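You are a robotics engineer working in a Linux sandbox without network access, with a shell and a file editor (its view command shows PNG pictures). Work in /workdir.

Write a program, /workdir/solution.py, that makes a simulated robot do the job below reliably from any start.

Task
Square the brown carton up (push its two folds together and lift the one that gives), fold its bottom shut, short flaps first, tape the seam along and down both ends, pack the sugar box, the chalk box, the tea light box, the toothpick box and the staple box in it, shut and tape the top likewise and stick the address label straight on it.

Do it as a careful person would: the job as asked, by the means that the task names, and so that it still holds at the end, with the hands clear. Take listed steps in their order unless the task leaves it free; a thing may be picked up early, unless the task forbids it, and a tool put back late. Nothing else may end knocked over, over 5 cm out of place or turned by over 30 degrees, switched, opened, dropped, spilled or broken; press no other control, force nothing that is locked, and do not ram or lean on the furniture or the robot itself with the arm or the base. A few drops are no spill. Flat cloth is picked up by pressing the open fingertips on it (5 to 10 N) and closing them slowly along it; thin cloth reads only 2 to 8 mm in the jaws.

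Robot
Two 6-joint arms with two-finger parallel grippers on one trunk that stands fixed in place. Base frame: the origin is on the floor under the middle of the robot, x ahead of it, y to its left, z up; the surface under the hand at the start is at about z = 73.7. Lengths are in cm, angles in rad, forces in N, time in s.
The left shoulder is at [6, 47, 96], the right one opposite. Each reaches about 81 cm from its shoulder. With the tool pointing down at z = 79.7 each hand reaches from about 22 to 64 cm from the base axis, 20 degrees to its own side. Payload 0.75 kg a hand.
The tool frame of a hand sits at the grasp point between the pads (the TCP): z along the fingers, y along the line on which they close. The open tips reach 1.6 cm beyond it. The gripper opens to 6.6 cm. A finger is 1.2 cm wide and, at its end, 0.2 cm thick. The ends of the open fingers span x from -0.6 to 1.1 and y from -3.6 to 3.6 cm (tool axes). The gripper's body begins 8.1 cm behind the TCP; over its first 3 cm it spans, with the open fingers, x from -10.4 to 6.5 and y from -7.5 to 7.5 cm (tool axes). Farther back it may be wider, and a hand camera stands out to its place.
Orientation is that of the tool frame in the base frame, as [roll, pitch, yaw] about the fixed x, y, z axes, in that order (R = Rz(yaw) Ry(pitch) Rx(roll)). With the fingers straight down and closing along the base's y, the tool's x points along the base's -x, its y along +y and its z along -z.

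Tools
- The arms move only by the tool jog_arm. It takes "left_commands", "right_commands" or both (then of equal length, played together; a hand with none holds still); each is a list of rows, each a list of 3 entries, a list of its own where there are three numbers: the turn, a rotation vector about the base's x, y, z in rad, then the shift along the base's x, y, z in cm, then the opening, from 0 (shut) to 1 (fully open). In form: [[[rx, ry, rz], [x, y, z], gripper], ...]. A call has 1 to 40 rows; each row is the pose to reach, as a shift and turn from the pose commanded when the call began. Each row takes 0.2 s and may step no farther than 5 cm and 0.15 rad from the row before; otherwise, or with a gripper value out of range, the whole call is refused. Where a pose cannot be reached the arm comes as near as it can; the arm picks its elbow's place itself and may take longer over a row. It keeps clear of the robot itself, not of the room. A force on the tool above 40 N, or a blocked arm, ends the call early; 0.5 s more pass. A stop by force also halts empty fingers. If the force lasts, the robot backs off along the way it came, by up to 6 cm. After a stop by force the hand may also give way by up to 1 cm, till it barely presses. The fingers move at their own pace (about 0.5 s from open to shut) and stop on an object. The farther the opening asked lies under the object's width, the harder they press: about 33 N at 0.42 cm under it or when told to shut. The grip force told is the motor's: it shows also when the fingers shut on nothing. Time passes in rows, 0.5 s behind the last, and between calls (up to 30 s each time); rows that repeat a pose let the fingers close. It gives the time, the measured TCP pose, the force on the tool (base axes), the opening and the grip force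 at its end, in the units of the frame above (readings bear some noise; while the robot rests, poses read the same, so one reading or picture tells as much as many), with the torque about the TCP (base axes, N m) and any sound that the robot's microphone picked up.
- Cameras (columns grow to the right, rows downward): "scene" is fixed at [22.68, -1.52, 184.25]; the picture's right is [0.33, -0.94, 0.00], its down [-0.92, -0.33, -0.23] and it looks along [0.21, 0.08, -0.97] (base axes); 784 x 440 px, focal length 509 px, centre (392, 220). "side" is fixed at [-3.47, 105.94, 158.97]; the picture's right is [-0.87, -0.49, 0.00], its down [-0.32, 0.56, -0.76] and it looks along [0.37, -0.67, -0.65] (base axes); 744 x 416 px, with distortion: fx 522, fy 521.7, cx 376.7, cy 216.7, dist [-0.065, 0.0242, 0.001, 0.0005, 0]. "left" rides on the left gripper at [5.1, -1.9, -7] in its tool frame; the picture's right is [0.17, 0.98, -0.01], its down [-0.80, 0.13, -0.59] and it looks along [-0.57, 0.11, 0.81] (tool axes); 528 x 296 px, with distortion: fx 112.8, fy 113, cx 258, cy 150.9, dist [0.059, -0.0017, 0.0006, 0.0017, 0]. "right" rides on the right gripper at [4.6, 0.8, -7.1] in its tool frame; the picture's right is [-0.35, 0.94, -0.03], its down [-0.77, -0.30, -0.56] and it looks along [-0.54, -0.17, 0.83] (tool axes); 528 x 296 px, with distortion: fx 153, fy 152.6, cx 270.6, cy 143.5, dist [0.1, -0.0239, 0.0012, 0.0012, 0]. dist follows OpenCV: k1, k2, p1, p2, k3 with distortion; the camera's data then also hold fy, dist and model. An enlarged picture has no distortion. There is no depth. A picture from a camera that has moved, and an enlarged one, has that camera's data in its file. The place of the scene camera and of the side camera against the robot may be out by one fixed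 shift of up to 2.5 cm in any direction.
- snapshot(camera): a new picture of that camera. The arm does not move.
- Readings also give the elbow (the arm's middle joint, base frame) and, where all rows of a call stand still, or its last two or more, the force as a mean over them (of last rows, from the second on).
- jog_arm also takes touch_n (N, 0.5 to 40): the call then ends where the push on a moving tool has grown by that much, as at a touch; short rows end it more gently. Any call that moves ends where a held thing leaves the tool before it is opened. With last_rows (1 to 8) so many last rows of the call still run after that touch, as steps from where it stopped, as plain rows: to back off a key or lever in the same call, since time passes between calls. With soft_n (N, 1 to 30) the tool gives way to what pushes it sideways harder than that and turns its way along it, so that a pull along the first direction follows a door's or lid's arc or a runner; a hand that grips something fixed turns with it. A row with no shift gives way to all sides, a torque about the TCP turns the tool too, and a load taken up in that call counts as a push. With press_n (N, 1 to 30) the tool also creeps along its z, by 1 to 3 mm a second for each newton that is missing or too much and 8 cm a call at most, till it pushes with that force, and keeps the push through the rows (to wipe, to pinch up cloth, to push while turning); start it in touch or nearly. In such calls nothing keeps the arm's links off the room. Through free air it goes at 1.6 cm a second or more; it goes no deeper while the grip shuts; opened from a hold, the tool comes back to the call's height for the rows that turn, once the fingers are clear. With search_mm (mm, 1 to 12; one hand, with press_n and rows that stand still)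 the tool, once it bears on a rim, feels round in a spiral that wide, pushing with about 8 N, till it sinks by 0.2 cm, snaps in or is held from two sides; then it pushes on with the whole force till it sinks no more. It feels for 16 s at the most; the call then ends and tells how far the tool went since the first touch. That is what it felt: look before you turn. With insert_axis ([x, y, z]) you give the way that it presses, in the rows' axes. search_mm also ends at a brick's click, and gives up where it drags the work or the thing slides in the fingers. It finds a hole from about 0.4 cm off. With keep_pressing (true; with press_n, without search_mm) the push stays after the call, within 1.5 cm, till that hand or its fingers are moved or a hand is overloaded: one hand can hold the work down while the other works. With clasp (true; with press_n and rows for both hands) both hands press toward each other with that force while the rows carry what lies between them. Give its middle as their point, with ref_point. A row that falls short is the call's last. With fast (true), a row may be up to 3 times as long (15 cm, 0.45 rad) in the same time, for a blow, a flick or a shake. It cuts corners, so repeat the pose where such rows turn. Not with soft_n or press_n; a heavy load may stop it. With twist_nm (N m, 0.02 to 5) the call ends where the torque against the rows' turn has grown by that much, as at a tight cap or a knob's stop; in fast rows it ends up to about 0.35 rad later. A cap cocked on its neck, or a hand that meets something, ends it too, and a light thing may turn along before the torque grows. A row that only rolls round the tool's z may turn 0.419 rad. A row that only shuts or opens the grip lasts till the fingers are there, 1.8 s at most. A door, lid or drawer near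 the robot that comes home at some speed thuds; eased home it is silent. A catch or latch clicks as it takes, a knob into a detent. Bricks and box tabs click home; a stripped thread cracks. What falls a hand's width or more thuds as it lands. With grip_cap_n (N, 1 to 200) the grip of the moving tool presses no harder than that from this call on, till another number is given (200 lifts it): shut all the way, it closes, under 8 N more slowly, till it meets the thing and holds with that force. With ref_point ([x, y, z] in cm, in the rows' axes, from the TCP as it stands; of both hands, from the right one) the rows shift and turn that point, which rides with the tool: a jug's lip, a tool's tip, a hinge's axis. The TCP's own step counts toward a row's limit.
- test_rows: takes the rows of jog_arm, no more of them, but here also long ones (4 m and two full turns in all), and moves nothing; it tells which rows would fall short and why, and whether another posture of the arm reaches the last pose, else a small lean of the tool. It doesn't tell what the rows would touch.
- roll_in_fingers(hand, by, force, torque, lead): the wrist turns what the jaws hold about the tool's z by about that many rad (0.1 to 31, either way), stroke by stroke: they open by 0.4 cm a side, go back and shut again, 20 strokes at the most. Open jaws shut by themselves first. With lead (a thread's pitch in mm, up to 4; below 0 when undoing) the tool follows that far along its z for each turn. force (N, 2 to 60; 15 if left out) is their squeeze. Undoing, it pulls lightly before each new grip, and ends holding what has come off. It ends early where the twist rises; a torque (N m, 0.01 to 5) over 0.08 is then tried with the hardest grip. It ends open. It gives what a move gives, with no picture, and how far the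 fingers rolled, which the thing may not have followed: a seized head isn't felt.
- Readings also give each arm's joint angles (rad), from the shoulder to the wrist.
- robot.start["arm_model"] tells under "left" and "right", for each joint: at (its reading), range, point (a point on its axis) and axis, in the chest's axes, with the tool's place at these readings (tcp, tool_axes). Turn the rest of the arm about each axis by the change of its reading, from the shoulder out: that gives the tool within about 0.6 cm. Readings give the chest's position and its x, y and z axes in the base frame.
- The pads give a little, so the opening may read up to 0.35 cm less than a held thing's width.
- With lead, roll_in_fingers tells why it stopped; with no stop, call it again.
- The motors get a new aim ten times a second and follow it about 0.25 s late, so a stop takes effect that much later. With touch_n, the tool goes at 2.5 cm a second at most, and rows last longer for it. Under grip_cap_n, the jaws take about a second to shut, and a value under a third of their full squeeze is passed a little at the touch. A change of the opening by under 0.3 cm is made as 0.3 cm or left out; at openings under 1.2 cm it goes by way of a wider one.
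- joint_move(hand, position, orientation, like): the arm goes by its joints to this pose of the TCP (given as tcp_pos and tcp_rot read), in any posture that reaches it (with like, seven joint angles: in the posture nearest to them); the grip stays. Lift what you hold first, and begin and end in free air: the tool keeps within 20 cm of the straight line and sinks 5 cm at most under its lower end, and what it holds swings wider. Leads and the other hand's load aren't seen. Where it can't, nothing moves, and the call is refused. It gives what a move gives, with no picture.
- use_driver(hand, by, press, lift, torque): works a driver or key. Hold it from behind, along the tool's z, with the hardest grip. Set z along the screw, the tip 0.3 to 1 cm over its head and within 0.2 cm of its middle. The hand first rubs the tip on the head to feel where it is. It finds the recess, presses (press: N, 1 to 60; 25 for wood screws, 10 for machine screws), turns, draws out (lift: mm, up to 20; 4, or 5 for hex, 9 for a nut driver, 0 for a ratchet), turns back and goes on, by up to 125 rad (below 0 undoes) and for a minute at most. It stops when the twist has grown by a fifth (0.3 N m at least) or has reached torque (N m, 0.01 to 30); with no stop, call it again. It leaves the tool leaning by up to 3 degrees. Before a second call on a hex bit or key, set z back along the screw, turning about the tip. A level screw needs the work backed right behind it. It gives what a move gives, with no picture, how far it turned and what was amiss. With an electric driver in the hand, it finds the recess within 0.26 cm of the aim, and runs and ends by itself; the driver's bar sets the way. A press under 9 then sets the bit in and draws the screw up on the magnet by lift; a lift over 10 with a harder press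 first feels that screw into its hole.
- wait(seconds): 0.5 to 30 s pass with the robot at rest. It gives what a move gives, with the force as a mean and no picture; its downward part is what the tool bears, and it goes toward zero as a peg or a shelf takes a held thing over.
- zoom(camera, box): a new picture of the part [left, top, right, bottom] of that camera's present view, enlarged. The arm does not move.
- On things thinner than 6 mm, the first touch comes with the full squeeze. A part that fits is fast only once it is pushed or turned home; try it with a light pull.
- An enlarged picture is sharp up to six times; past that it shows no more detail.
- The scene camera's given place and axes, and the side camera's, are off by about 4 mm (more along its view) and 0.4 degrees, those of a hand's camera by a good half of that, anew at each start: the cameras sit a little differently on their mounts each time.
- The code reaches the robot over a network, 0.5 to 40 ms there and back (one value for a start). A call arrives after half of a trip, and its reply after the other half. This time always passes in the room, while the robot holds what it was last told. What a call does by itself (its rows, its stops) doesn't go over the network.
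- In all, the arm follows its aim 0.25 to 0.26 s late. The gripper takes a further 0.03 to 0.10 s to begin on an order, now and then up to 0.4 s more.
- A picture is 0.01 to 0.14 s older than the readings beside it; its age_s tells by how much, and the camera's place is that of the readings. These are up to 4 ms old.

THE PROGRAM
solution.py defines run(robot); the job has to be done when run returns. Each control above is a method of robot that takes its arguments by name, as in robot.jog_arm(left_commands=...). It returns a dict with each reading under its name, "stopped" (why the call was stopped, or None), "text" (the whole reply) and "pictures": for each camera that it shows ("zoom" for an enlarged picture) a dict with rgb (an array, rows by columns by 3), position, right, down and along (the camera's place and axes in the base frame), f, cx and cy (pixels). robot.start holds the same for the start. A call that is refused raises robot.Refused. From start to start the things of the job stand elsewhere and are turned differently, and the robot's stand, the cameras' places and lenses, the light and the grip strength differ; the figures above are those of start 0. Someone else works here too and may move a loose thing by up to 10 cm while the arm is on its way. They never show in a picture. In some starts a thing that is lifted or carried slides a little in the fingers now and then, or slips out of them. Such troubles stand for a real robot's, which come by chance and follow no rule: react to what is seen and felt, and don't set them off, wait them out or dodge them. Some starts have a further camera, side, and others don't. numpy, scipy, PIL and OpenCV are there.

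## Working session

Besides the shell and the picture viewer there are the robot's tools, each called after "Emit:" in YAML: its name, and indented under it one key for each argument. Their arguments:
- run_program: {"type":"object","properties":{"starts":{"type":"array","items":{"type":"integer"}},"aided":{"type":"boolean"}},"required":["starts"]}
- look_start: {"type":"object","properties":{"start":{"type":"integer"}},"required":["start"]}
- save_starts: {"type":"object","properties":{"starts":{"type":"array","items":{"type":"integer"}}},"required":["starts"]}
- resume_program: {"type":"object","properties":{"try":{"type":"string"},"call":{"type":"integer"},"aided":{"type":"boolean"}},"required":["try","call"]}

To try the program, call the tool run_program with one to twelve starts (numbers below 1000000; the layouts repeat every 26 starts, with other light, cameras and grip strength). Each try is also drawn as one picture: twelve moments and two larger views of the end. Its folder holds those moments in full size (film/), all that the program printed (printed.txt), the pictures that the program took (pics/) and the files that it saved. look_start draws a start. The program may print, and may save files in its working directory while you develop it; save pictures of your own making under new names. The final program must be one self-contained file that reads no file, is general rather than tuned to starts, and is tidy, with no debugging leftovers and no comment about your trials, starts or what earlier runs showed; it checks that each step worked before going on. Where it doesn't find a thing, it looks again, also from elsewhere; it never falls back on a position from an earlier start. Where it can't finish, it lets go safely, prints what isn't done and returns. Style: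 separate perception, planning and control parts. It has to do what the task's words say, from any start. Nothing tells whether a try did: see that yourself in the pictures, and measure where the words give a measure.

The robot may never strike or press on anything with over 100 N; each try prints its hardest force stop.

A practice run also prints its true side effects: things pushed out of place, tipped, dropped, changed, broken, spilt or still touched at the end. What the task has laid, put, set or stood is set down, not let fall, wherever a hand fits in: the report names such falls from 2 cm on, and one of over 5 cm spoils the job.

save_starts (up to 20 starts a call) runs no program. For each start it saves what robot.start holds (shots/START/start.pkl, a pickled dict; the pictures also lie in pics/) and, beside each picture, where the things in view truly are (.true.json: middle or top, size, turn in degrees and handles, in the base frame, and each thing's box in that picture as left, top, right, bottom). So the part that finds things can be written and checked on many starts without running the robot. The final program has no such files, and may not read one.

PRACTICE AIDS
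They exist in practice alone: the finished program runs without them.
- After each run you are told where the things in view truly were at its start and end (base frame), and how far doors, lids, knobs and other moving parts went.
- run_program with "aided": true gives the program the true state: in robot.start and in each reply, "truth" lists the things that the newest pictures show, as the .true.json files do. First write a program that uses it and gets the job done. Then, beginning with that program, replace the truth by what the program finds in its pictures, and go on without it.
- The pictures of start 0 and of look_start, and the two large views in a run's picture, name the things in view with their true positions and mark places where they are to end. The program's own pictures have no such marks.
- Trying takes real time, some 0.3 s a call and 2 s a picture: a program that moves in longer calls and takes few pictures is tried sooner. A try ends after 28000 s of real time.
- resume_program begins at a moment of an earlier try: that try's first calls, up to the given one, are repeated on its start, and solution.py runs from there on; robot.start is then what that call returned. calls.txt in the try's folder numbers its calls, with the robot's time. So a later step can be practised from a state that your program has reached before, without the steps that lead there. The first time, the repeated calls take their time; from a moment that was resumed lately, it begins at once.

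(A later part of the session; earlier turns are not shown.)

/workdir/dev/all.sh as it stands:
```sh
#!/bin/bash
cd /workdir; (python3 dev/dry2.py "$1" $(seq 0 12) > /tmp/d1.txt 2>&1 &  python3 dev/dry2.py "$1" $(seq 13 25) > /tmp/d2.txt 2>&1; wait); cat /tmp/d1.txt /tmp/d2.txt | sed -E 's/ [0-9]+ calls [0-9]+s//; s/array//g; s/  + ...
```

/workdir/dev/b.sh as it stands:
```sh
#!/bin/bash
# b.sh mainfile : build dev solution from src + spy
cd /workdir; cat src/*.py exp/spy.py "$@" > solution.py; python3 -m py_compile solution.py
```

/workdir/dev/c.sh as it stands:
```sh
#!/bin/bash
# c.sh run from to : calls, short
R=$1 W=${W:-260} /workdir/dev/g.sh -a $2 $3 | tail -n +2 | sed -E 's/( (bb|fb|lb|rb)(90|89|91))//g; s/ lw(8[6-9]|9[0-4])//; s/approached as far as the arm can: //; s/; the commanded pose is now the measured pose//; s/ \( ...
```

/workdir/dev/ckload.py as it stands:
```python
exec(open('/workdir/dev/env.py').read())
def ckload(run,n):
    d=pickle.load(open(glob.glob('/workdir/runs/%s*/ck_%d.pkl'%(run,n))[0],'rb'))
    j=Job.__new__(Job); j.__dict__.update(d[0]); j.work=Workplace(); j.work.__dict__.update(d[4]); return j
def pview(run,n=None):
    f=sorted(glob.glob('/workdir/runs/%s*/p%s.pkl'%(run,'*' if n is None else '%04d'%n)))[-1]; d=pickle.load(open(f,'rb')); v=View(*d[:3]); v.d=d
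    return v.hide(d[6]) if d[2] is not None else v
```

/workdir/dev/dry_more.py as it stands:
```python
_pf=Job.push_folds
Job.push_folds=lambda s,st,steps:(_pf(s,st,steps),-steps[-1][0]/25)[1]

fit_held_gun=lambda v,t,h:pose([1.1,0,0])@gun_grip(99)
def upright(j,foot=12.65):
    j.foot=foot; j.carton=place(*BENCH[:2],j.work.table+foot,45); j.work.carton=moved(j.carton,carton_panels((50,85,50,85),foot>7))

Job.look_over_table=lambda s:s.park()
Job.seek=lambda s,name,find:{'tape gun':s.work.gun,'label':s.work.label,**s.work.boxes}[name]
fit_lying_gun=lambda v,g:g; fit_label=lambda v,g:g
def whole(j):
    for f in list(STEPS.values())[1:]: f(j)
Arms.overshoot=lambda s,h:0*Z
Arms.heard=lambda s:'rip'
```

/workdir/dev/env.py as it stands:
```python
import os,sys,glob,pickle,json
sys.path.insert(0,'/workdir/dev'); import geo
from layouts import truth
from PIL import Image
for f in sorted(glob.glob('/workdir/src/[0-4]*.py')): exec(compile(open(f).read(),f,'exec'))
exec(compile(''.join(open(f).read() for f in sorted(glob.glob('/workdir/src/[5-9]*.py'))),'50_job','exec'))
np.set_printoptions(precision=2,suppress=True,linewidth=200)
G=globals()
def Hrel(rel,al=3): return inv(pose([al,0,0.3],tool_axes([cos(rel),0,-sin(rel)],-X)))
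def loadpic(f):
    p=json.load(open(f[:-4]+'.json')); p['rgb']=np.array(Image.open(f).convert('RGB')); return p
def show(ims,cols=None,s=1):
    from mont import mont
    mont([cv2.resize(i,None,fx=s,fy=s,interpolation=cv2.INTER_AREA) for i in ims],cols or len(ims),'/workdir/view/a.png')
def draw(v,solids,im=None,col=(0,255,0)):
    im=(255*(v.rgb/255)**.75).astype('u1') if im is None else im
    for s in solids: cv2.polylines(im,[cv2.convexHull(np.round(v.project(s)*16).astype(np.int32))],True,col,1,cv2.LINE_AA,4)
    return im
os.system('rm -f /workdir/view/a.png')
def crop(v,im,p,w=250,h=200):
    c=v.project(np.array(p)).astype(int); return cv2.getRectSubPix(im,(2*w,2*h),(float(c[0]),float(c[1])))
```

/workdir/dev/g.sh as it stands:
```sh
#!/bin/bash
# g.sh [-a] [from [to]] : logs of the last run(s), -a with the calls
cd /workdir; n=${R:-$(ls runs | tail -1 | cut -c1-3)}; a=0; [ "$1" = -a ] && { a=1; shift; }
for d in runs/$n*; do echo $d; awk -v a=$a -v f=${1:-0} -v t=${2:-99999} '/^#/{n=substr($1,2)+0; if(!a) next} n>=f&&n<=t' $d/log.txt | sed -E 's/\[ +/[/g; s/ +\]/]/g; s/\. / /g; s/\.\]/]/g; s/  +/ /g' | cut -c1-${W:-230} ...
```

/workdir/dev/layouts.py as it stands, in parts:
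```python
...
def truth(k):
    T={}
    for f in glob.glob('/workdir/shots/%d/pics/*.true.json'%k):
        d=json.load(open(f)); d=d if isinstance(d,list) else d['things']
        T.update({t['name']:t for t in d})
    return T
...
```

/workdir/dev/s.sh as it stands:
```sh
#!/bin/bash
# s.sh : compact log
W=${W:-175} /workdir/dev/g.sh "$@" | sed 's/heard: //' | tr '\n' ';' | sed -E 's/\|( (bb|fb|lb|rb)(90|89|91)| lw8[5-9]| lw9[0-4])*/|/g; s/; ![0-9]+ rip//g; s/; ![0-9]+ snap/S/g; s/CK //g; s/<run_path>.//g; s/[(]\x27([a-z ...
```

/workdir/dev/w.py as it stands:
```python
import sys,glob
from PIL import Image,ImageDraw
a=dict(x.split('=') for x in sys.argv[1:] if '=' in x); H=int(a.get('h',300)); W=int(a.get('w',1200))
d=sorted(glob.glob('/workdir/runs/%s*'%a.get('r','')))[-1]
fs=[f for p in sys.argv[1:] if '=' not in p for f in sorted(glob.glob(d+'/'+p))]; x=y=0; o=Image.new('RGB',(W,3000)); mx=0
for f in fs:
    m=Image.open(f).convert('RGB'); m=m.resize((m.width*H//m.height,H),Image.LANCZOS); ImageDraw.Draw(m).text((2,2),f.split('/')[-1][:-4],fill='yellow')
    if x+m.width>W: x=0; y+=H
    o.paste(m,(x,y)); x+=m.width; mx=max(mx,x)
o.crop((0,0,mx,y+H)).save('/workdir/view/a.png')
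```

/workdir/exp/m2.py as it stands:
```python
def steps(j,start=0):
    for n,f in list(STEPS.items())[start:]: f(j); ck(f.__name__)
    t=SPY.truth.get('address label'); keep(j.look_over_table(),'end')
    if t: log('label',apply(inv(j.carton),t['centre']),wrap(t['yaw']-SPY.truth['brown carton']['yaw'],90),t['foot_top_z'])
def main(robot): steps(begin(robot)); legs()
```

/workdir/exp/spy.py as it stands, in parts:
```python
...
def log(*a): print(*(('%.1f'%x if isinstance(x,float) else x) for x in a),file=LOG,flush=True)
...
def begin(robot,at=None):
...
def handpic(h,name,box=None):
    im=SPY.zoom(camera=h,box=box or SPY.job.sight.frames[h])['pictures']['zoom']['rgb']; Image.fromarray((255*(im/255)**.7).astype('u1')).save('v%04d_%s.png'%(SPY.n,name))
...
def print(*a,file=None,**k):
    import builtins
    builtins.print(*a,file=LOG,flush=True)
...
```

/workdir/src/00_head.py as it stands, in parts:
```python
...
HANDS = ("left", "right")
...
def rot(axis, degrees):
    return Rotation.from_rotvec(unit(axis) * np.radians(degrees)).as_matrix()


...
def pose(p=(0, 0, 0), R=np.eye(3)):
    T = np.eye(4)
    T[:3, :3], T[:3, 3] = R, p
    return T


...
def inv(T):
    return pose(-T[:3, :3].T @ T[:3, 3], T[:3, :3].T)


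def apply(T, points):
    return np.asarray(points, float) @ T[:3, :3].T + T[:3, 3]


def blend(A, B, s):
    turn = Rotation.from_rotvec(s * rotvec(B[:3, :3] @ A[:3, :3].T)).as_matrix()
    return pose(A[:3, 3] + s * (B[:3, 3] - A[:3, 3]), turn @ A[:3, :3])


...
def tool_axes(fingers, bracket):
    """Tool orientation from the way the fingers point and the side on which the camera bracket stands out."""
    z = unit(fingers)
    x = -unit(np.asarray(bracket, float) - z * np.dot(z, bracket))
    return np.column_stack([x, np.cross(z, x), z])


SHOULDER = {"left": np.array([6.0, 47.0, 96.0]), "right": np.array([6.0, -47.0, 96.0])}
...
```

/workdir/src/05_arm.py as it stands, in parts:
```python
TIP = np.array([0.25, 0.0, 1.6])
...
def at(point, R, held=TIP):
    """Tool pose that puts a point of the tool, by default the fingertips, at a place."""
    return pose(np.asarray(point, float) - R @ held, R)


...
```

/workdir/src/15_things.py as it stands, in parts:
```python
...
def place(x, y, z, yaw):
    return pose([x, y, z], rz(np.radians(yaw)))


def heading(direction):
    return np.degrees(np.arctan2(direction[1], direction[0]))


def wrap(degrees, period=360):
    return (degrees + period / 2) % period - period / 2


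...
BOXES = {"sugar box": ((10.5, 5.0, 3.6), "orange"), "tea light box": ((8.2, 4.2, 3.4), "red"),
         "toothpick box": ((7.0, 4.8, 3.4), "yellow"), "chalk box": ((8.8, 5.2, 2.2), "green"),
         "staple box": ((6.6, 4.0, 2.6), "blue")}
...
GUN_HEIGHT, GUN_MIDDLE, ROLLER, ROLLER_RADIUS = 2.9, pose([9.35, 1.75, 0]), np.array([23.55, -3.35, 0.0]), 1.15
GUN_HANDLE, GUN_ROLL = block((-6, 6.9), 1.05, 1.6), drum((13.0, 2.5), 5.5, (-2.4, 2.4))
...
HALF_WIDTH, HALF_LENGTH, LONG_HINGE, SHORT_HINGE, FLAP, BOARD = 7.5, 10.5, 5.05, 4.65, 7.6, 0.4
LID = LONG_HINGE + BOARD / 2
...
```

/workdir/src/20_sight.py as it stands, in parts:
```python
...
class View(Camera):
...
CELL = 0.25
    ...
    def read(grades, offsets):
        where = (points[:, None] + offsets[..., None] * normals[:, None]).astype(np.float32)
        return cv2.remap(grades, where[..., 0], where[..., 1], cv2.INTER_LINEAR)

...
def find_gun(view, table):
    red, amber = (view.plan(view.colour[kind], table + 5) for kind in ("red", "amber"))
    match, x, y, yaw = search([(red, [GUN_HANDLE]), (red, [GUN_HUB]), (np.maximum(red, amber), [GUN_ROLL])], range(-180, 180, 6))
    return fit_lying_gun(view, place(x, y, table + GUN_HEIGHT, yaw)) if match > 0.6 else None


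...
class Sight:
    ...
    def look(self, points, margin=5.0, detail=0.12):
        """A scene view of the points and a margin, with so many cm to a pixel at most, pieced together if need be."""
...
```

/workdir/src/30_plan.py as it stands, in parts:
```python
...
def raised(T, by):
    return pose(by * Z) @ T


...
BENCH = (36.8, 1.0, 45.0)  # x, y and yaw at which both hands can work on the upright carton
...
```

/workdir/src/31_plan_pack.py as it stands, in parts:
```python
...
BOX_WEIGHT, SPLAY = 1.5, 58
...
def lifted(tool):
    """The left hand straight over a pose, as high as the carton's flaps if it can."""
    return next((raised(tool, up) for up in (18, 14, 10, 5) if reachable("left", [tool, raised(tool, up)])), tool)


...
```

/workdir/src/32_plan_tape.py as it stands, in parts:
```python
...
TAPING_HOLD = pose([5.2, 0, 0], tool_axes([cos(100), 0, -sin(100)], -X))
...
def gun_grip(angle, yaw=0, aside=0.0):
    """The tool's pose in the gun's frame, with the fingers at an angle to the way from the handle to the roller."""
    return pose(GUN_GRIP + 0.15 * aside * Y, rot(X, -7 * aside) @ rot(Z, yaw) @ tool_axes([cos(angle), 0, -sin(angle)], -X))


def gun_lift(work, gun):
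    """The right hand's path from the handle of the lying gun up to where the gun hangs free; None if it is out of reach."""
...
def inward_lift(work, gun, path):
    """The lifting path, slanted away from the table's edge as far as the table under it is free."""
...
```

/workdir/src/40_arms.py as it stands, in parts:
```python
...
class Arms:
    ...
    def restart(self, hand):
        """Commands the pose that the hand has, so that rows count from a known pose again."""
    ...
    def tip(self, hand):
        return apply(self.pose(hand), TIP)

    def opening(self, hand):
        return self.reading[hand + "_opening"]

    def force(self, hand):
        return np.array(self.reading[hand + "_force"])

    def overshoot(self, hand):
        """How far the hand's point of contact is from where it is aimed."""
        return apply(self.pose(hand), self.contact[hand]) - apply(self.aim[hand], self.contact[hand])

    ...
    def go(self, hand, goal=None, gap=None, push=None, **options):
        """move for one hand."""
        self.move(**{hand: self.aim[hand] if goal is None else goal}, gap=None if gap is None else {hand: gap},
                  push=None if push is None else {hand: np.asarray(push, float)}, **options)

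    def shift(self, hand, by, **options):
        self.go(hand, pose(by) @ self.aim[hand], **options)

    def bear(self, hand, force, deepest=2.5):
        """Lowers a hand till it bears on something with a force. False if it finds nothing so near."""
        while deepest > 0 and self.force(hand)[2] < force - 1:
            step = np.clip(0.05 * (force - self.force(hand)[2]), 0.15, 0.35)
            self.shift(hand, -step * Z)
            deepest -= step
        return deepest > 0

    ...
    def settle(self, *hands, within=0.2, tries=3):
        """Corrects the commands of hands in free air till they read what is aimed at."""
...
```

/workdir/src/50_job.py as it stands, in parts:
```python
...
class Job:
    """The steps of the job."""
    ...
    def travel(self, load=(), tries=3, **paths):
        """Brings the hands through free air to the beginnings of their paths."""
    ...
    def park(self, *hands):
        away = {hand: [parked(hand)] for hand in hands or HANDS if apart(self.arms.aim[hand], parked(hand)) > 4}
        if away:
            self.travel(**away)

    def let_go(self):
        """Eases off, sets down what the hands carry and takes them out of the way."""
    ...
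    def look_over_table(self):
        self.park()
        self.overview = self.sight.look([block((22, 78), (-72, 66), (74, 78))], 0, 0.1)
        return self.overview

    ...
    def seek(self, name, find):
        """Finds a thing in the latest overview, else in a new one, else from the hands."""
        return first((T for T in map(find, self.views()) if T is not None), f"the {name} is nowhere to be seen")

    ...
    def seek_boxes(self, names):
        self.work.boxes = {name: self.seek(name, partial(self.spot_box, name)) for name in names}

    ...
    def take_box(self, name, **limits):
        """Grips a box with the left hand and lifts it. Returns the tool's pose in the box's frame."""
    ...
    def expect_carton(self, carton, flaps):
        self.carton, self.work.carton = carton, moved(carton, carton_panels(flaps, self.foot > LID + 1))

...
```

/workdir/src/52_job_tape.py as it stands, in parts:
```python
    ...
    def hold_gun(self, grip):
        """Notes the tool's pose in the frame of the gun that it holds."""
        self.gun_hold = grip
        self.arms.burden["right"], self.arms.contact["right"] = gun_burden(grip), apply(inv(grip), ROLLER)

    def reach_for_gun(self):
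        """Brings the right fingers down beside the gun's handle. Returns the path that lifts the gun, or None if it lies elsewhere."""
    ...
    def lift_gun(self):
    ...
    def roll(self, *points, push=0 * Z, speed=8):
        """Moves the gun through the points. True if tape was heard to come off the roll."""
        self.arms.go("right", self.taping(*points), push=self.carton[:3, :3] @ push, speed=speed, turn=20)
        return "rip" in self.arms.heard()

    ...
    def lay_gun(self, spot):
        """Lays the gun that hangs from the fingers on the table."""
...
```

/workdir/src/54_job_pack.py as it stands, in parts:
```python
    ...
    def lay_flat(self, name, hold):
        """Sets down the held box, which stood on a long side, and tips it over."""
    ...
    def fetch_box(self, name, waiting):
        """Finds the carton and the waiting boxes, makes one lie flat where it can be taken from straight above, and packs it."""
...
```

```bash
cd /workdir && echo "Job.spot_box=lambda s,n,v:s.work.boxes[n]" >> dev/dry_more.py; cat > exp/m3.py <<'E'
def main(robot):
    j=begin(robot,('117_start0',265)); a=j.arms; a.reading=robot.start; SPY.n=459
    for h in HANDS: a.restart(h)
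    j.foot=LID+BOARD/2; j.handled=set(BOXES); j.expect_carton(place(*BENCH[:2],j.work.table+j.foot,45),(0,0,-SPLAY,0))
    n='staple box'
    def tell(tag):
        j.look_over_table(); t=SPY.truth[n]; j.seek_boxes([n]); T=j.work.boxes[n]; log(tag,t['centre'],t['yaw'],t['tilt'],'seen',T[:2,3],heading(T[:3,0]))
    for k in range(4):
        tell('before')
        hold=j.take_box(n,pitches=(0,),along=1.5); log('o',a.opening('left'))
        if a.opening('left')<3.5: j.lay_flat(n,hold)
        else:
            T=lifted(a.aim['left']); a.go('left',T); a.go('left',T@pose(R=rot(X,(50,-50,50,-50)[k]))); a.go('left',gap=6.6,hold=3)
    tell('end')
    j.fetch_box(n,[n])
E
dev/b.sh exp/m2.py exp/m3.py; dev/all.sh 'whole(j)'
```

```text
Trying again: the toothpick box cannot be taken from above.;FAIL [('whole', 12), ('fill', 821), ('pack', 741), ('persist', 73), ('<lambda>', 741), ('fetch_box', 737)] Halt: the toothpick box cannot be taken from above;0;Trying again: the toothpick box cannot be taken from above.;FAIL [('whole', 12), ('fill', 821), ('pack', 741), ('persist', 73), ('<lambda>', 741), ('fetch_box', 737)] Halt: the toothpick box cannot be taken from above;1;Trying again: the toothpick box cannot be taken from above.;FAIL [('whole', 12), ('fill', 821), ('pack', 741), ('persist', 73), ('<lambda>', 741), ('fetch_box', 737)] Halt: the toothpick box cannot be taken from above;2;Trying again: the toothpick box cannot be taken from above.;FAIL [('whole', 12), ('fill', 821), ('pack', 741), ('persist', 73), ('<lambda>', 741), ('fetch_box', 737)] Halt: the toothpick box cannot be taken from above;3 overbend/l/jump#45=(([-1.39, 0.25, -0.01]), ([-0.89, 0.27, -0.52])) upend/r/jump#53=(([-1.87, 0.21, 2.06]), ([-1.28, 0.21, 1.48]));Trying again: the toothpick box cannot be taken from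 above.;FAIL [('whole', 12), ('fill', 821), ('pack', 741), ('persist', 73), ('<lambda>', 741), ('fetch_box', 737)] Halt: the toothpick box cannot be taken from above;4;Trying again: the toothpick box cannot be taken from above.;FAIL [('whole', 12), ('fill', 821), ('pack', 741), ('persist', 73), ('<lambda>', 741), ('fetch_box', 737)] Halt: the toothpick box cannot be taken from above;5;Trying again: there is no room to lay the toothpick box flat.;FAIL [('whole', 12), ('fill', 821), ('pack', 741), ('persist', 73), ('<lambda>', 741), ('fetch_box', 736)] Halt: there is no room to lay the toothpick box flat;6;Trying again: the toothpick box cannot be taken from above.;FAIL [('whole', 12), ('fill', 821), ('pack', 741), ('persist', 73
```

```bash
cd /workdir && cat >> dev/dry_more.py <<'E'
_tb=Job.take_box
def _tb2(s,n,**k):
    h=_tb(s,n,**k); s.arms.reading['left_opening']=6; return h
Job.take_box=_tb2
E
sed -i 's/cut -c1-1800/cut -c1-900/' dev/all.sh; dev/all.sh 'whole(j)'
```

```text
0;1;2;3 overbend/l/jump#45=(([-1.39, 0.25, -0.01]), ([-0.89, 0.27, -0.52])) upend/r/jump#53=(([-1.87, 0.21, 2.06]), ([-1.28, 0.21, 1.48]));4;5;6;7;8;9;10;11;12;13;14;15;16;17;18;19;20;21;22;23;24;25;
```

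Emit:
resume_program:
  try: "117_start0"
  call: 459
  aided: true

```text
start 0: the program ran to its end; ended at 1082 s after 80 calls; force stops 0; side effects: staple refill is still touched; picture: runs/118_start0/film.png
truly, at the start (base frame, cm): sugar box middle [33.9, 26.1, 75.5], turned 23.0 degrees; brown carton inside top [34.2, 10.9, 81.6], turned -75.0 degrees; chalk box middle [33.9, 38.5, 74.8], turned -164.0 degrees; tea light box middle [56.4, 30.6, 75.4], turned -141.0 degrees; toothpick box middle [51.7, 38.8, 75.4], turned 162.0 degrees; staple box middle [33.5, 50.5, 75.0], turned -70.0 degrees; address label middle [51.0, -40.3, 81.2], turned -72.0 degrees; brown carton front bottom flap middle [29.9, 9.8, 73.9], turned to 0.0 degrees (shut 90.0, open 0.0); brown carton back bottom flap middle [33.8, -4.7, 74.8], turned to 0.0 degrees (shut 90.0, open 0.0); brown carton left bottom flap middle [29.5, 12.8, 74.5], turned to 0.0 degrees (shut 90.0, open 0.0); brown carton back wall middle [42.3, -2.4, 74.8], turned to 178.0 degrees (shut 90.0, open 0.0); brown carton left wall middle [37.7, 15.0, 74.5], turned to 2.0 degrees (shut 90.0, open 0.0); brown carton front top flap middle [47.1, 14.3, 73.9], turned to 0.0 degrees (shut 90.0, open 0.0); brown carton left top flap middle [45.9, 17.2, 74.5], turned to 0.0 degrees (shut 90.0, open 0.0); brown carton back top flap middle [50.9, -0.1, 74.8], turned to 0.0 degrees (shut 90.0, open 0.0); red tape gun middle [52.9, -22.1, 76.6], turned 6.0 degrees
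truly, at the end (base frame, cm): brown carton middle [41.4, 6.2, 79.0], turned -44.0 degrees; sugar box middle [35.4, 0.6, 75.9], turned -133.0 degrees; brown carton inside top [36.1, 0.7, 74.5], turned -44.0 degrees; chalk box middle [35.7, 1.0, 78.8], turned 46.0 degrees; tea light box middle [40.8, -4.6, 76.1], turned 49.0 degrees; toothpick box middle [30.0, 5.0, 76.1], turned 47.0 degrees; staple box middle [59.0, 68.5, 93.5], turned -27.0 degrees; address label middle [51.0, -40.3, 81.2], turned -72.0 degrees
truly, parts that move: brown carton front bottom flap turns from 90 (shut) to 0 (open) degrees: 0 at the start, 0 to 90.3 on the way, 90.1 at the end; brown carton back bottom flap turns from 90 (shut) to 0 (open) degrees: 0 at the start, -0.3 to 90.3 on the way, 90.1 at the end; brown carton left bottom flap turns from 90 (shut) to 0 (open) degrees: 0 at the start, -15.4 to 125.3 on the way, 89.8 at the end; brown carton back wall turns from 90 (shut) to 0 (open) degrees: 178 at the start, 45 to 178 on the way, 87.7 at the end; brown carton left wall turns from 90 (shut) to 0 (open) degrees: 2 at the start, 2 to 135 on the way, 92.3 at the end; brown carton front top flap turns from 90 (shut) to 0 (open) degrees: 0 at the start, -4.6 to 5 on the way, -1.4 at the end; brown carton left top flap turns from 90 (shut) to 0 (open) degrees: 0 at the start, -14.2 to 0.5 on the way, -0.9 at the end; brown carton back top flap turns from 90 (shut) to 0 (open) degrees: 0 at the start, -98 to 3.1 on the way, -57.7 at the end
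```

```bash
cd /workdir && dev/s.sh
```

```text
runs/118_start0;MOVED#460 sugar box [42 49.1 75.5] [35.4 0.6 75.9];MOVED#460 tea light box [56.4 30.6 75.4] [40.8 -4.6 76.1];MOVED#460 toothpick box [51.7 38.8 75.4] [30 5 76.1];MOVED#460 chalk box [33.9 38.5 74.8] [35.7 1 78.8];MOVED#460 staple box [33.5 50.5 75] [48.6 54.2 75.7];before [48.6, 54.2, 75.7] 20.0 90 seen [49.6 54.3] 20.1;o 2.6;SLID#480 staple box [0.1 0.6 -0.6];before [49.1, 57.6, 75.0] -3.0 180 seen [49.7 57.6] -3.2;o 3.9;SLID#499 staple box [0.4 -1 0.6]; !500 thud;before [48.4, 66.1, 75.0] 56.0 0 seen [48.9 66.1] 56.4;o 3.9;SLID#517 staple box [-0.7 0.3 -1.3]; !518 thud;before [48.5, 66.5, 97.2] 57.0 49 seen [59.2 68.5] 154.7;SLID#537 staple box [1.2 -1 1.2];o 3.9;FAIL [go move play <genexpr> commands solve] Halt: the left hand cannot reach [58 69 94];
```

```bash
cd /workdir && cat > exp/m3.py <<'E'
def main(robot):
    j=begin(robot,('117_start3',621)); a=j.arms; w=j.work; j.handled=set(); j.park()
    j.look_over_table(); spot=j.seek("tape gun", lambda view: find_gun(view, w.table))
    for i,s in ((2,.55),(2,.1),(1,.5),(2,1),(2,.3),(2,.8)):
        path=j.reach_for_gun(); a.go('right',path[0],speed=6); a.go('right',gap=0,hold=4,grip_cap_n=15); g=w.gun
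        path=inward_lift(w,w.gun,path); j.hold_gun(TAPING_HOLD)
        a.go('right',path[1:i+1]+[blend(path[i],path[i+1],s)],speed=8); a.go('right',gap=4,hold=4); j.let_go(); j.look_over_table()
        t=SPY.fresh.get('red tape gun'); log(i,s,'drift',(path[3]-path[0])[:2,3],t and (np.array(t['centre'])-(g@GUN_MIDDLE)[:3,3],round(t['yaw']-heading(g[:3,0])),t['tilt']))
        j.lift_gun(); j.lay_gun(spot)
E
dev/b.sh exp/m2.py exp/m3.py
```

```text
(no output)
```

Emit:
resume_program:
  try: "117_start3"
  call: 621
  aided: true

```text
start 3: the program ran to its end; ended at 1476 s after 15 calls; force stops 0; side effects: none; picture: runs/119_start3/film.png
truly, at the start (base frame, cm): brown carton middle [39.0, 9.3, 74.0], turned -56.0 degrees; sugar box middle [34.4, 45.6, 75.7], turned -15.0 degrees; brown carton inside top [35.3, 6.8, 81.7], turned -56.0 degrees; chalk box middle [34.4, 27.1, 75.0], turned -79.0 degrees; tea light box middle [50.9, 36.8, 75.6], turned -113.0 degrees; toothpick box middle [47.9, 48.5, 75.6], turned -28.0 degrees; staple box middle [62.4, 36.9, 75.2], turned -117.0 degrees; address label middle [58.9, -36.9, 81.4], turned -78.0 degrees; brown carton front bottom flap middle [31.6, 4.4, 74.0], turned to 0.0 degrees (shut 90.0, open 0.0); brown carton back bottom flap middle [40.0, -8.1, 75.0], turned to 0.0 degrees (shut 90.0, open 0.0); brown carton left bottom flap middle [30.3, 7.1, 74.7], turned to 0.0 degrees (shut 90.0, open 0.0); brown carton back wall middle [47.4, -3.1, 75.0], turned to 178.0 degrees (shut 90.0, open 0.0); brown carton left wall middle [37.3, 11.8, 74.7], turned to 2.0 degrees (shut 90.0, open 0.0); brown carton front top flap middle [46.4, 14.3, 74.0], turned to 0.0 degrees (shut 90.0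, open 0.0); brown carton back top flap middle [54.7, 1.9, 75.0], turned to 0.0 degrees (shut 90.0, open 0.0); brown carton left top flap middle [44.3, 16.6, 74.7], turned to 0.0 degrees (shut 90.0, open 0.0)
truly, at the end (base frame, cm): brown carton middle [45.8, 9.9, 79.1], turned -39.0 degrees; sugar box middle [40.2, 3.4, 76.0], turned -128.0 degrees; brown carton inside top [41.0, 4.0, 74.6], turned -39.0 degrees; chalk box middle [40.0, 3.7, 78.9], turned -128.0 degrees; tea light box middle [45.9, -1.0, 76.3], turned 51.0 degrees; toothpick box middle [34.5, 8.0, 76.3], turned -127.0 degrees; staple box middle [41.9, 5.3, 81.3], turned 53.0 degrees; address label middle [38.9, 1.5, 84.4], turned 54.0 degrees; red tape gun middle [32.9, -49.9, 76.8], turned 7.0 degrees; label feeder middle [61.4, -36.3, 77.6], turned -78.0 degrees
truly, parts that move: brown carton front bottom flap turns from 90 (shut) to 0 (open) degrees: 0 at the start, 0 to 90.3 on the way, 90 at the end; brown carton back bottom flap turns from 90 (shut) to 0 (open) degrees: 0 at the start, -0.2 to 90.3 on the way, 90 at the end; brown carton left bottom flap turns from 90 (shut) to 0 (open) degrees: 0 at the start, -14.9 to 126.8 on the way, 89.7 at the end; brown carton back wall turns from 90 (shut) to 0 (open) degrees: 178 at the start, 45 to 178 on the way, 87.8 at the end; brown carton left wall turns from 90 (shut) to 0 (open) degrees: 2 at the start, 2 to 135 on the way, 92.2 at the end; brown carton front top flap turns from 90 (shut) to 0 (open) degrees: 0 at the start, -5 to 90.3 on the way, 90.2 at the end; brown carton back top flap turns from 90 (shut) to 0 (open) degrees: 0 at the start, -97.2 to 90.3 on the way, 90.3 at the end; brown carton left top flap turns from 90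 (shut) to 0 (open) degrees: 0 at the start, -12.9 to 126 on the way, 90 at the end
```

```bash
cd /workdir && dev/s.sh
```

```text
runs/119_start3; !635 stopped in row 14 (right hand): the held thing left the tool; the commanded pose is now th;FAIL [go move play call] Halt: stopped in row 14 (right hand): the held thing left the tool;
```

```bash
cd /workdir && dev/c.sh 119_start3 632 636; cat > /tmp/a.py <<'E'
exec(open('dev/ckload.py').read())
for r,n in (('117_start3',621),('117_start3',456),('117_start0',176),('117_start2',223),('117_start2',755),('117_start8',169),('117_start8',777),('117_start21',231),('117_start21',687)):
    j=ckload(r,n); w=j.work; p=gun_lift(w,w.gun); q=inward_lift(w,w.gun,p); roll=apply(w.gun,[13,2.5,0]); row=w.top[int((roll[1]+80)/CELL)]
    print(r,n,'roll',roll[:2],'edge',10+CELL*np.argmax(row),'drift',(q[3]-q[0])[:2,3],'feeder',w.label[:2,3])
E
python3 /tmp/a.py; python3 dev/w.py r=119 h=200 'film/1*'
```

```text
#632 r [34.7 -46.1 76.7] e [-.1 .1 0] F [-2 0 2] o 4.8 | L[38.9 1.5 84.4] 54 t0 C[45.8 9.9 79.1] 51
#633 r [35 -46.1 75] e [0 -0 .1] F [-2 -1 2] o 4.8 | L[38.9 1.5 84.4] 54 t0 C[45.8 9.9 79.1] 51
#634 r [35.3 -46.1 74.9] e [.2 0 .1] F [-2 -1 1] o 2.2 | L[38.9 1.5 84.4] 54 t0 C[45.8 9.9 79.1] 51
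#635 r [41.8 -50.5 92.4] e [-.9 1.9 -2.5] F [-1 1 0] o .0 | L[38.9 1.5 84.4] 54 t0 C[45.8 9.9 79.1] 51
 !635 stopped in row 14 (right hand): the held thing left the tool; the commanded pose is now th
#636 | L[38.9 1.5 84.4] 54 t0 C[45.8 9.9 79.1] 51
FAIL [('go', 1383), ('move', 1359), ('play', 1373), ('call', 1271)] <run_path>.Halt: stopped in row 14 (right hand): the held thing left the tool
117_start3 621 roll [ 41.02 -41.12] edge 28.75 drift [  9.78 -10.99] feeder [ 58.24 -36.65]
117_start3 456 roll [ 43.02 -27.12] edge 27.75 drift [14.9   8.13] feeder [ 58.22 -36.63]
117_start0 176 roll [ 57.05 -20.82] edge 31.0 drift [12.64 -2.25] feeder [ 51.52 -40.43]
117_start2 223 roll [ 43.06 -30.71] edge 19.5 drift [16.17  5.04] feeder [ 43.9  -47.41]
117_start2 755 roll [ 28.43 -23.41] edge 19.75 drift [18.05  0.86] feeder [ 43.89 -47.4 ]
117_start8 169 roll [ 49.27 -23.9 ] edge 19.75 drift [16.88 -0.85] feeder [ 35.75 -40.89]
117_start8 777 roll [ 56.82 -39.38] edge 19.75 drift [14.03 -9.68] feeder [ 35.63 -40.86]
117_start21 231 roll [ 48.   -50.65] edge 18.5 drift [17.31  4.94] feeder [ 36.63 -62.58]
117_start21 687 roll [ 28.34 -36.09] edge 19.0 drift [18.05  0.83] feeder [ 36.65 -62.59]
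```

```bash
cd /workdir && ls runs/119_start3/film; tail -4 runs/119_start3/calls.txt | cut -c1-200; grep -h -A3 "held thing left" runs/11[0-6]*/log.txt | grep -E "held thing" | cut -c1-120; grep -l "held thing left" runs/1*/log.txt; grep -h -B2 "held thing left the tool;" runs/11[0-6]*/log.txt | cut -c1-70
```

```text
00_0s.png
01_51s.png
02_99s.png
03_172s.png
04_249s.png
05_343s.png
06_497s.png
07_690s.png
08_896s.png
09_1117s.png
10_1310s.png
11_1476s.png
633 1468.1 s jog_arm
634 1471.0 s jog_arm
635 1475.2 s jog_arm
636 1475.9 s joint_move
  !178 stopped in row 14 (right hand): the held thing left the tool; the commanded pose is now th
Trying again: stopped in row 14 (right hand): the held thing left the tool.
  !524 stopped in row 3 (right hand): the held thing left the tool; the commanded pose is now the heard: rip, snap
Trying again: stopped in row 3 (right hand): the held thing left the tool.
  !289 stopped in row 19 (right hand): the held thing left the tool; the commanded pose is now th heard: thud, thud
Trying again: stopped in row 19 (right hand): the held thing left the tool.
  !178 stopped in row 13 (right hand): the held thing left the tool; the commanded pose is now th
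Trying again: stopped in row 13 (right hand): the held thing left the tool.
runs/106_start8/log.txt
runs/108_start21/log.txt
runs/113_start8/log.txt
runs/114_start13/log.txt
runs/114_start3/log.txt
runs/116_start8/log.txt
runs/117_start0/log.txt
runs/117_start21/log.txt
runs/117_start3/log.txt
runs/119_start3/log.txt
#177 r [ 41.  -23.8  74.5] e [0.6 0.3 0.5] F [-2 -1  1] o 2.2 | fb53 C
#178 r [ 41.3 -24.   95.5] e [ 0.4  0.2 -4.8] F [0 0 0] o 0.0 | bb53 f
  !178 stopped in row 14 (right hand): the held thing left the tool; t
--
  !523  heard: rip
#524 r [ 55.  -24.5  88.2] e [-0.9  2.5  0.4] F [0 0 0] o 0.0 | bb90 b
  !524 stopped in row 3 (right hand): the held thing left the tool; th
--
#287 | bb53 fb53 C[30.5 -4.5 86.5] -45 90
#289 r [ 43.7 -68.4  96.8] e [33.7  7.6 -9.2] F [-2  1 -2] o 2.0 |  C[
  !289 stopped in row 19 (right hand): the held thing left the tool; t
--
#177 r [ 40.9 -23.8  74.5] e [0.3 0.2 0.4] F [-2 -2  2] o 2.2 | fb45 C
#178 r [ 41.4 -23.8  93.6] e [ 0.4  0.4 -6.8] F [0 1 0] o 0.0 | bb53 f
  !178 stopped in row 13 (right hand): the held thing left the tool; t
```

```bash
cd /workdir && cat > exp/m3.py <<'E'
def main(robot):
    j=begin(robot,('117_start2',223)); a=j.arms; w=j.work; j.handled=set(); j.park()
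    j.look_over_table(); spot=pose([6,6,0])@j.seek("tape gun", lambda view: find_gun(view, w.table)); j.lift_gun(); j.lay_gun(spot)
    for ang,up in ((60,16),(60,20),(60,25),(42,12),(42,16),(42,21),(33,16)):
      try:
        path=j.reach_for_gun(); a.go('right',path[0],speed=6); a.go('right',gap=0,hold=4,grip_cap_n=15); g=w.gun; j.hold_gun(TAPING_HOLD)
        a.go('right',[raised(g@gun_grip(55),5),raised(g@gun_grip(ang),up)],speed=8); j.sight.look([apply(g,GUN_ROLL)],15); t0=SPY.fresh.get('red tape gun')
        a.go('right',gap=4,hold=4); j.let_go(); j.look_over_table()
        t=SPY.fresh.get('red tape gun'); log(ang,up,t0 and (np.array(t0['centre'])-(g@GUN_MIDDLE)[:3,3],t0['tilt']),'->',t and (np.array(t['centre'])-(g@GUN_MIDDLE)[:3,3],round(t['yaw']-heading(g[:3,0])),t['tilt']))
        j.lift_gun(); j.lay_gun(spot)
      except Halt as e: log(e); j.let_go()
E
dev/b.sh exp/m2.py exp/m3.py
```

```text
(no output)
```

Emit:
resume_program:
  try: "117_start2"
  call: 223
  aided: true

```text
start 2: the program ran to its end; ended at 610 s after 81 calls; force stops 1, the hardest at 43 N; side effects: none; picture: runs/120_start2/film.png
truly, at the start (base frame, cm): sugar box middle [57.4, 22.7, 76.3], turned -29.0 degrees; brown carton inside top [40.0, 6.9, 82.3], turned -78.0 degrees; chalk box middle [67.9, 23.0, 75.6], turned 72.0 degrees; tea light box middle [55.3, 46.7, 76.2], turned 65.0 degrees; toothpick box middle [37.2, 26.1, 76.2], turned -104.0 degrees; staple box middle [46.7, 38.3, 75.8], turned -4.0 degrees; address label middle [43.2, -46.7, 82.0], turned -93.0 degrees; brown carton back bottom flap middle [38.8, -8.7, 75.6], turned to 0.0 degrees (shut 90.0, open 0.0); brown carton front bottom flap middle [35.7, 6.0, 74.7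], turned to 0.0 degrees (shut 90.0, open 0.0); brown carton left wall middle [43.7, 10.8, 75.3], turned to 2.0 degrees (shut 90.0, open 0.0); brown carton left bottom flap middle [35.4, 9.0, 75.3], turned to 0.0 degrees (shut 90.0, open 0.0); brown carton left top flap middle [52.0, 12.6, 75.3], turned to 0.0 degrees (shut 90.0, open 0.0); brown carton back wall middle [47.5, -6.8, 75.6], turned to 178.0 degrees (shut 90.0, open 0.0); brown carton front top flap middle [53.0, 9.7, 74.7], turned to 0.0 degrees (shut 90.0, open 0.0); red tape gun middle [40.2, -26.6, 77.4], turned 31.0 degrees; brown carton back top flap middle [56.2, -4.9, 75.6], turned to 0.0 degrees (shut 90.0, open 0.0)
truly, at the end (base frame, cm): brown carton middle [32.6, -7.2, 87.1], turned -42.0 degrees; sugar box middle [57.4, 22.7, 76.3], turned -29.0 degrees; brown carton inside top [37.7, -1.5, 91.6], turned -42.0 degrees; chalk box middle [67.9, 23.0, 75.6], turned 72.0 degrees; tea light box middle [55.3, 46.7, 76.2], turned 65.0 degrees; toothpick box middle [36.0, 33.3, 76.2], turned 6.0 degrees; staple box middle [46.7, 38.3, 75.8], turned -4.0 degrees; address label middle [43.1, -46.8, 82.0], turned -92.0 degrees; red tape gun middle [44.0, -34.1, 77.4], turned 40.0 degrees; label feeder middle [45.7, -46.9, 78.2], turned -92.0 degrees; brown carton front top flap middle [32.7, -7.1, 78.2], turned to 1.0 degrees (shut 90.0, open 0.0); brown carton right bottom flap middle [42.5, -6.0, 91.9], turned to 88.6 degrees (shut 90.0, open 0.0); brown carton front bottom flap middle [34.4, -5.2, 94.9], turned to 44.6 degrees (shut 90.0, open 0.0); brown carton back bottom flap middle [40.4, 2.4, 94.5], turned to 52.9 degrees (shut 90.0, open 0.0); brown carton left bottom flap middle [32.5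, 3.5, 91.9], turned to 88.8 degrees (shut 90.0, open 0.0); brown carton back wall middle [42.4, 4.7, 87.1], turned to 87.6 degrees (shut 90.0, open 0.0)
truly, parts that move: brown carton back bottom flap turns from 90 (shut) to 0 (open) degrees: 0 at the start, 0 to 90 on the way, 52.9 at the end; brown carton front bottom flap turns from 90 (shut) to 0 (open) degrees: 0 at the start, 0 to 76.9 on the way, 44.6 at the end; brown carton left wall turns from 90 (shut) to 0 (open) degrees: 2 at the start, 2 to 135 on the way, 92.4 at the end; brown carton left bottom flap turns from 90 (shut) to 0 (open) degrees: 0 at the start, -14.4 to 127.8 on the way, 88.8 at the end; brown carton left top flap turns from 90 (shut) to 0 (open) degrees: 0 at the start, 0 to 1.6 on the way, 1.2 at the end; brown carton back wall turns from 90 (shut) to 0 (open) degrees: 178 at the start, 45 to 178 on the way, 87.6 at the end; brown carton front top flap turns from 90 (shut) to 0 (open) degrees: 0 at the start, 0 to 4.4 on the way, 1 at the end; brown carton back top flap turns from 90 (shut) to 0 (open) degrees: 0 at the start, -2.2 to 0.7 on the way, -0.3 at the end
```

```bash
cd /workdir && dev/s.sh | sed 's/array//g'
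```

```text
runs/120_start2;60 16 (([-0.7, -0.1, 14.7]), 20) -> None; !289 stopped in row 4 (right hand):  43 N;stopped in row 4 (right hand):  43 N;FAIL [] TypeError: 'NoneType' object is not subscriptable;
```

```bash
cd /workdir && dev/c.sh 120_start2 240 304 | cut -c1-62 | grep -v "^#[0-9]* |" | awk '{printf "%s;", $0}' | sed -E 's/\| [^;]*//g' | cut -c1-2600; cat > /tmp/a.py <<'E'
exec(open('dev/ckload.py').read())
ims=[]
for f in sorted(glob.glob('runs/120_start2/p0*.pkl')):
    n=int(f[-8:-4]); v=pview('120_start2',n)
    if v.shape[1]>1000: ims.append(crop(v,draw(v,[]),[45,-28,75],300,300)); print(n,end=' ')
show(ims,5,.4)
E
python3 /tmp/a.py
```

```text
#240 r [42.8 -30.9 75.7] e [-.2 -.2 -.1] F [-4 -2 -1] o 2.2 ;#241 r [42.8 -30.7 75.7] e [-.2 0 -0] F [-2 -2 1] o 4.8 ;#242 r [41.7 -31.5 83.5] e [-.2 0 -.1] F [0 1 -3] o 4.8 ;#243 r [9.8 -76.1 106] e [-.2 -.1 0] F [0 0 -4] o 4.8 ;#248 r [41.1 -32 83.3] e [-.2 .1 .1] F [0 -1 2] o 4.8 ;#249 r [41 -32.1 83.1] e [-.2 .1 -.1] F [0 0 2] o 4.8 ;#250 r [41 -32.2 83.1] e [-.2 -.1 -.1] F [-3 -1 0] o 4.8 ;#251 r [41.2 -32.3 83.1] e [-.1 -.1 -.1] F [-3 -2 1] o 4.8 ;#253 r [42.7 -31.4 77.3] e [.3 -.1 .2] F [-3 -2 1] o 4.8 ;#254 r [43 -31.2 75.5] e [.4 0 .1] F [-2 -2 2] o 4.8 ;#255 r [43 -30.9 75.5] e [.4 .2 .1] F [-5 -2 2] o 2.2 ;#256 r [43 -31.1 91.5] e [.2 -.1 -.1] F [1 0 -8] o 2.2 ;#258 r [43.2 -31 92.2] e [.4 0 .6] F [1 0 -2] o 4.0 ;#259 l [10 76 106.1] e [0 -0 .1] F [0 -3 -1] o 1.5 r [43.2 -31;#260 l [10 76 106.1] e [0 0 .1] F [-1 -3 -3] o 3.5 ;#261 r [43.2 -31 92.2] e [.4 .1 .6] F [0 0 -2] o 6.0 ;#262 r [41.1 -32.5 98.1] e [.3 -.1 .2] F [0 0 -3] o 6.0 ;#263 r [9.9 -76 106.1] e [-.1 0 .1] F [-1 4 -3] o 6.0 ;60 16 (array([-.7, -.1, 14.7]), 20) -> None;#272 r [40.2 -38.4 83.2] e [-.2 .2 .1] F [0 0 2] o 4.8 ;#273 r [40.1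 -38.6 82.9] e [-.2 0 -.2] F [0 0 1] o 4.8 ;#274 r [40.2 -38.6 82.9] e [-.2 -.1 -.2] F [-2 1 1] o 4.8 ;#275 r [40.1 -38.6 82.9] e [-.2 0 -.2] F [-2 -2 0] o 4.8 ;#277 r [43.1 -37.1 78.2] e [.8 1.3 1.1] F [-7 5 17] o 4.8 ;#278 r [41 -38.2 83.3] e [.3 0 .2] F [4 1 -2] o 4.8 ;#279 r [9.8 -75.9 106] e [-.2 .1 0] F [0 1 1] o 4.8 ;#284 r [38.8 -40.2 82.6] e [-.1 .1 .2] F [0 0 1] o 4.8 ;#285 r [38.8 -40.2 82.4] e [-.2 0 -.1] F [0 0 1] o 4.8 ;#286 r [38.7 -40.3 82.2] e [-.3 0 -.3] F [-2 0 0] o 4.8 ;#287 r [38.7 -40.3 82.2] e [-.2 0 -.2] F [-3 -1 0] o 4.8 ;#289 r [40.6 -39.8 81.6] e [-1.3 -1.1 4.4] F [4 1 1] o 4.8 ; !289 stopped in row 4 (right hand): the force on the tool pas;stopped in row 4 (right hand): the force on the tool passed it;#291 l [10 76 106.1] e [0 0 .1] F [0 0 -1] o 3.5 r [40.4 -39.9;#292 l [10 76 106.1] e [0 0 .1] F [-1 1 1] o 5.5 ;#293 r [40.4 -39.8 81.6] e [0 -0 0] F [2 1 0] o 6.6 ;#294 r [37.9 -40.9 87.8] e [-.1 0 -.1] F [1 0 -4] o 6.6 ;#295 r [10.1 -75.9 106.4] e [.1 .1 .4] F [-1 3 -2] o 6.6 ;#300 r [40.5 -38.4 83.2] e [.2 .1 .1] F [1 0 1] o 4.7 ;#301 r [40.3 -38.5 83.1] e [-.1 .1 0] F [0 0 1] o 4.7 ;#303 r [42.6 -37.1 78.1] e [.4 1.4 1] F [-6 6 19] o 4.6 ;#304 r [40.5 -38.3 83] e [-.2 -.1 -.1] F [4 1 -3] o 4.7 ;FAIL [] TypeError: 'NoneType' object is not subscriptable;
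227 231 247 267 271 283 299 
```

View /workdir/view/a.png

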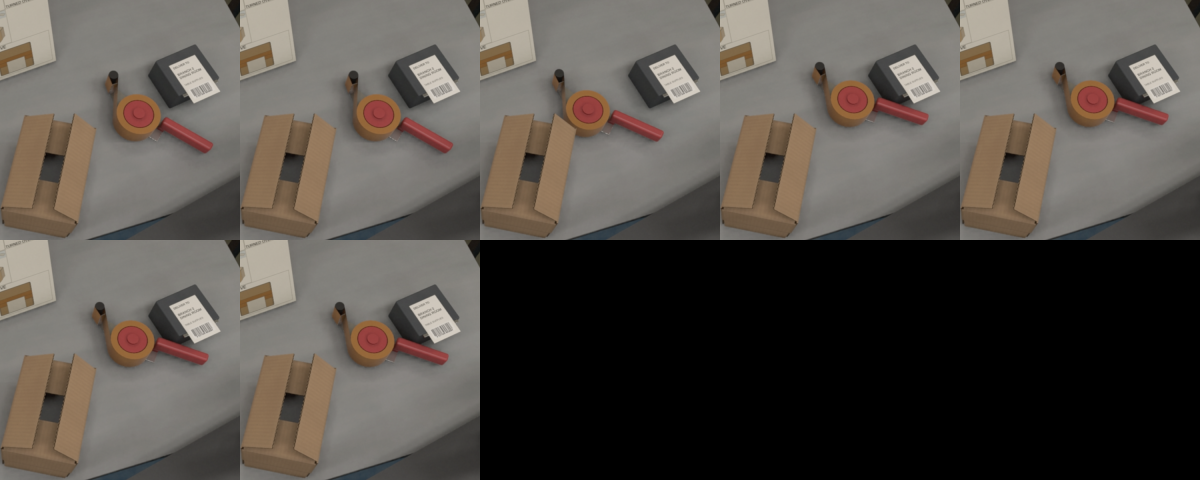

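```bash
cd /workdir && cat > exp/m3.py <<'E'
def main(robot):
    j=begin(robot,('117_start8',169)); a=j.arms; w=j.work; j.handled=set(); j.park()
    def see():
        j.look_over_table(); w.gun=j.seek("tape gun", lambda view: find_gun(view, w.table)); return w.gun
    def rel(g,h): return apply(inv(g@GUN_MIDDLE),(h@GUN_MIDDLE)[:3,3])[:2],round(wrap(heading(h[:3,0])-heading(g[:3,0])))
    for d,turn in (([2,-4,0],-20),([2,0,0],20)):
        g=see(); hub=apply(g,[13,2.5,2.4]); T=at(hub,rot(Z,heading(hub-SHOULDER['right']))@tool_axes(-Z,-X)); a.gap['right']=5.
        j.travel(right=[raised(T,6),T]); a.settle('right'); handpic('right','hub'); a.go('right',raised(T,.3),speed=5); a.bear('right',6); z=a.tip('right')[2]-hub[2]; a.go('right',gap=0,hold=4,grip_cap_n=15)
        log('boss',z,a.opening('right'),a.force('right')); a.go('right',at(apply(a.aim['right'],TIP)+d,rot(Z,turn)@T[:3,:3]),speed=4,turn=15); log(a.opening('right'),a.force('right'),a.overshoot('right'))
        a.go('right',gap=5,hold=2); a.shift('right',6*Z); h=see(); log('slid',apply(h,[13,2.5,2.4])-hub,rel(g,h)[1])
    spot=w.gun
    for ang,up in ((60,12),(60,16),(60,20),(60,25),(35,12),(35,16),(35,20)):
      try:
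        path=j.reach_for_gun(); a.go('right',path[0],speed=6); a.go('right',gap=0,hold=4,grip_cap_n=15); g=w.gun; j.hold_gun(TAPING_HOLD)
        a.go('right',[raised(g@gun_grip(55),5),raised(g@gun_grip(ang),up)],speed=8); j.sight.look([apply(g,GUN_ROLL)],15); t0=SPY.fresh.get('red tape gun')
        a.go('right',gap=4,hold=4); j.let_go(); log(ang,up,t0 and (round(t0['centre'][2]-g[2,3]),t0['tilt']),'->',*rel(g,see()))
        j.lift_gun(); j.lay_gun(spot)
      except Halt as e: log(e); j.let_go()
E
dev/b.sh exp/m2.py exp/m3.py
```

```text
(no output)
```

Emit:
resume_program:
  try: "117_start8"
  call: 169
  aided: true

```text
start 8: the program ran to its end; ended at 416 s after 12 calls; force stops 0; side effects: none; picture: runs/121_start8/film.png
truly, at the start (base frame, cm): brown carton middle [35.6, 12.9, 73.4], turned -95.0 degrees; sugar box middle [36.2, 35.0, 75.0], turned 71.0 degrees; brown carton inside top [31.1, 13.2, 81.0], turned -95.0 degrees; chalk box middle [64.1, 14.6, 74.3], turned -6.0 degrees; tea light box middle [54.4, 24.1, 74.9], turned -22.0 degrees; toothpick box middle [67.4, 27.3, 74.9], turned 80.0 degrees; staple box middle [48.9, 48.4, 74.5], turned 83.0 degrees; address label middle [35.0, -40.8, 80.7], turned -79.0 degrees; brown carton back bottom flap middle [25.5, -1.4, 74.3], turned to 0.0 degrees (shut 90.0, open 0.0); brown carton back wall middle [34.4, -2.1, 74.3], turned to 178.0 degrees (shut 90.0, open 0.0); brown carton front bottom flap middle [26.7, 13.6, 73.4], turned to 0.0 degrees (shut 90.0, open 0.0); brown carton back top flap middle [43.3, -2.8, 74.3], turned to 0.0 degrees (shut 90.0, open 0.0); brown carton left bottom flap middle [27.3, 16.5, 74.0], turned to 0.0 degrees (shut 90.0,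 open 0.0); brown carton left wall middle [35.8, 15.9, 74.0], turned to 2.0 degrees (shut 90.0, open 0.0); brown carton front top flap middle [44.4, 12.2, 73.4], turned to 0.0 degrees (shut 90.0, open 0.0); brown carton left top flap middle [44.3, 15.2, 74.0], turned to 0.0 degrees (shut 90.0, open 0.0)
truly, at the end (base frame, cm): brown carton middle [31.9, -5.1, 85.8], turned -42.0 degrees; sugar box middle [37.2, 40.7, 75.0], turned 169.0 degrees; brown carton inside top [37.0, 0.6, 90.3], turned -42.0 degrees; chalk box middle [64.1, 14.6, 74.3], turned -6.0 degrees; tea light box middle [54.4, 24.1, 74.9], turned -22.0 degrees; toothpick box middle [67.4, 27.3, 74.9], turned 80.0 degrees; staple box middle [48.9, 48.4, 74.5], turned 83.0 degrees; address label middle [35.0, -40.8, 80.7], turned -79.0 degrees; red tape gun middle [44.7, -23.9, 76.1], turned -18.0 degrees; brown carton right wall middle [45.0, -6.6, 85.8], turned to 90.0 degrees (shut 90.0, open 0.0); brown carton right top flap middle [45.0, -6.6, 77.3], turned to -0.0 degrees (shut 90.0, open 0.0); label feeder middle [37.5, -40.3, 76.9], turned -79.0 degrees; brown carton right bottom flap middle [42.1, -4.0, 90.7], turned to 87.3 degrees (shut 90.0, open 0.0); brown carton front bottom flap middle [33.9, -2.9, 93.2], turned to 52.9 degrees (shut 90.0, open 0.0); brown carton front top flap middle [32.0, -5.1, 77.0], turned to 1.2 degrees (shut 90.0, open 0.0); brown carton back bottom flap middle [40.1, 4.0, 93.2], turned to 52.8 degrees (shut 90.0, open 0.0)
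truly, parts that move: brown carton back bottom flap turns from 90 (shut) to 0 (open) degrees: 0 at the start, -0.5 to 90.3 on the way, 52.8 at the end; brown carton back wall turns from 90 (shut) to 0 (open) degrees: 178 at the start, 45 to 178 on the way, 90 at the end; brown carton front bottom flap turns from 90 (shut) to 0 (open) degrees: 0 at the start, 0 to 90.3 on the way, 52.9 at the end; brown carton back top flap turns from 90 (shut) to 0 (open) degrees: 0 at the start, 0 to 1.8 on the way, 0.7 at the end; brown carton left bottom flap turns from 90 (shut) to 0 (open) degrees: 0 at the start, -13.4 to 126.8 on the way, 87.3 at the end; brown carton left wall turns from 90 (shut) to 0 (open) degrees: 2 at the start, 2 to 135 on the way, 90 at the end; brown carton front top flap turns from 90 (shut) to 0 (open) degrees: 0 at the start, -0.4 to 1.3 on the way, 1.2 at the end; brown carton left top flap turns from 90 (shut) to 0 (open) degrees: 0 at the start, 0 to 0 on the way, 0 at the end
```

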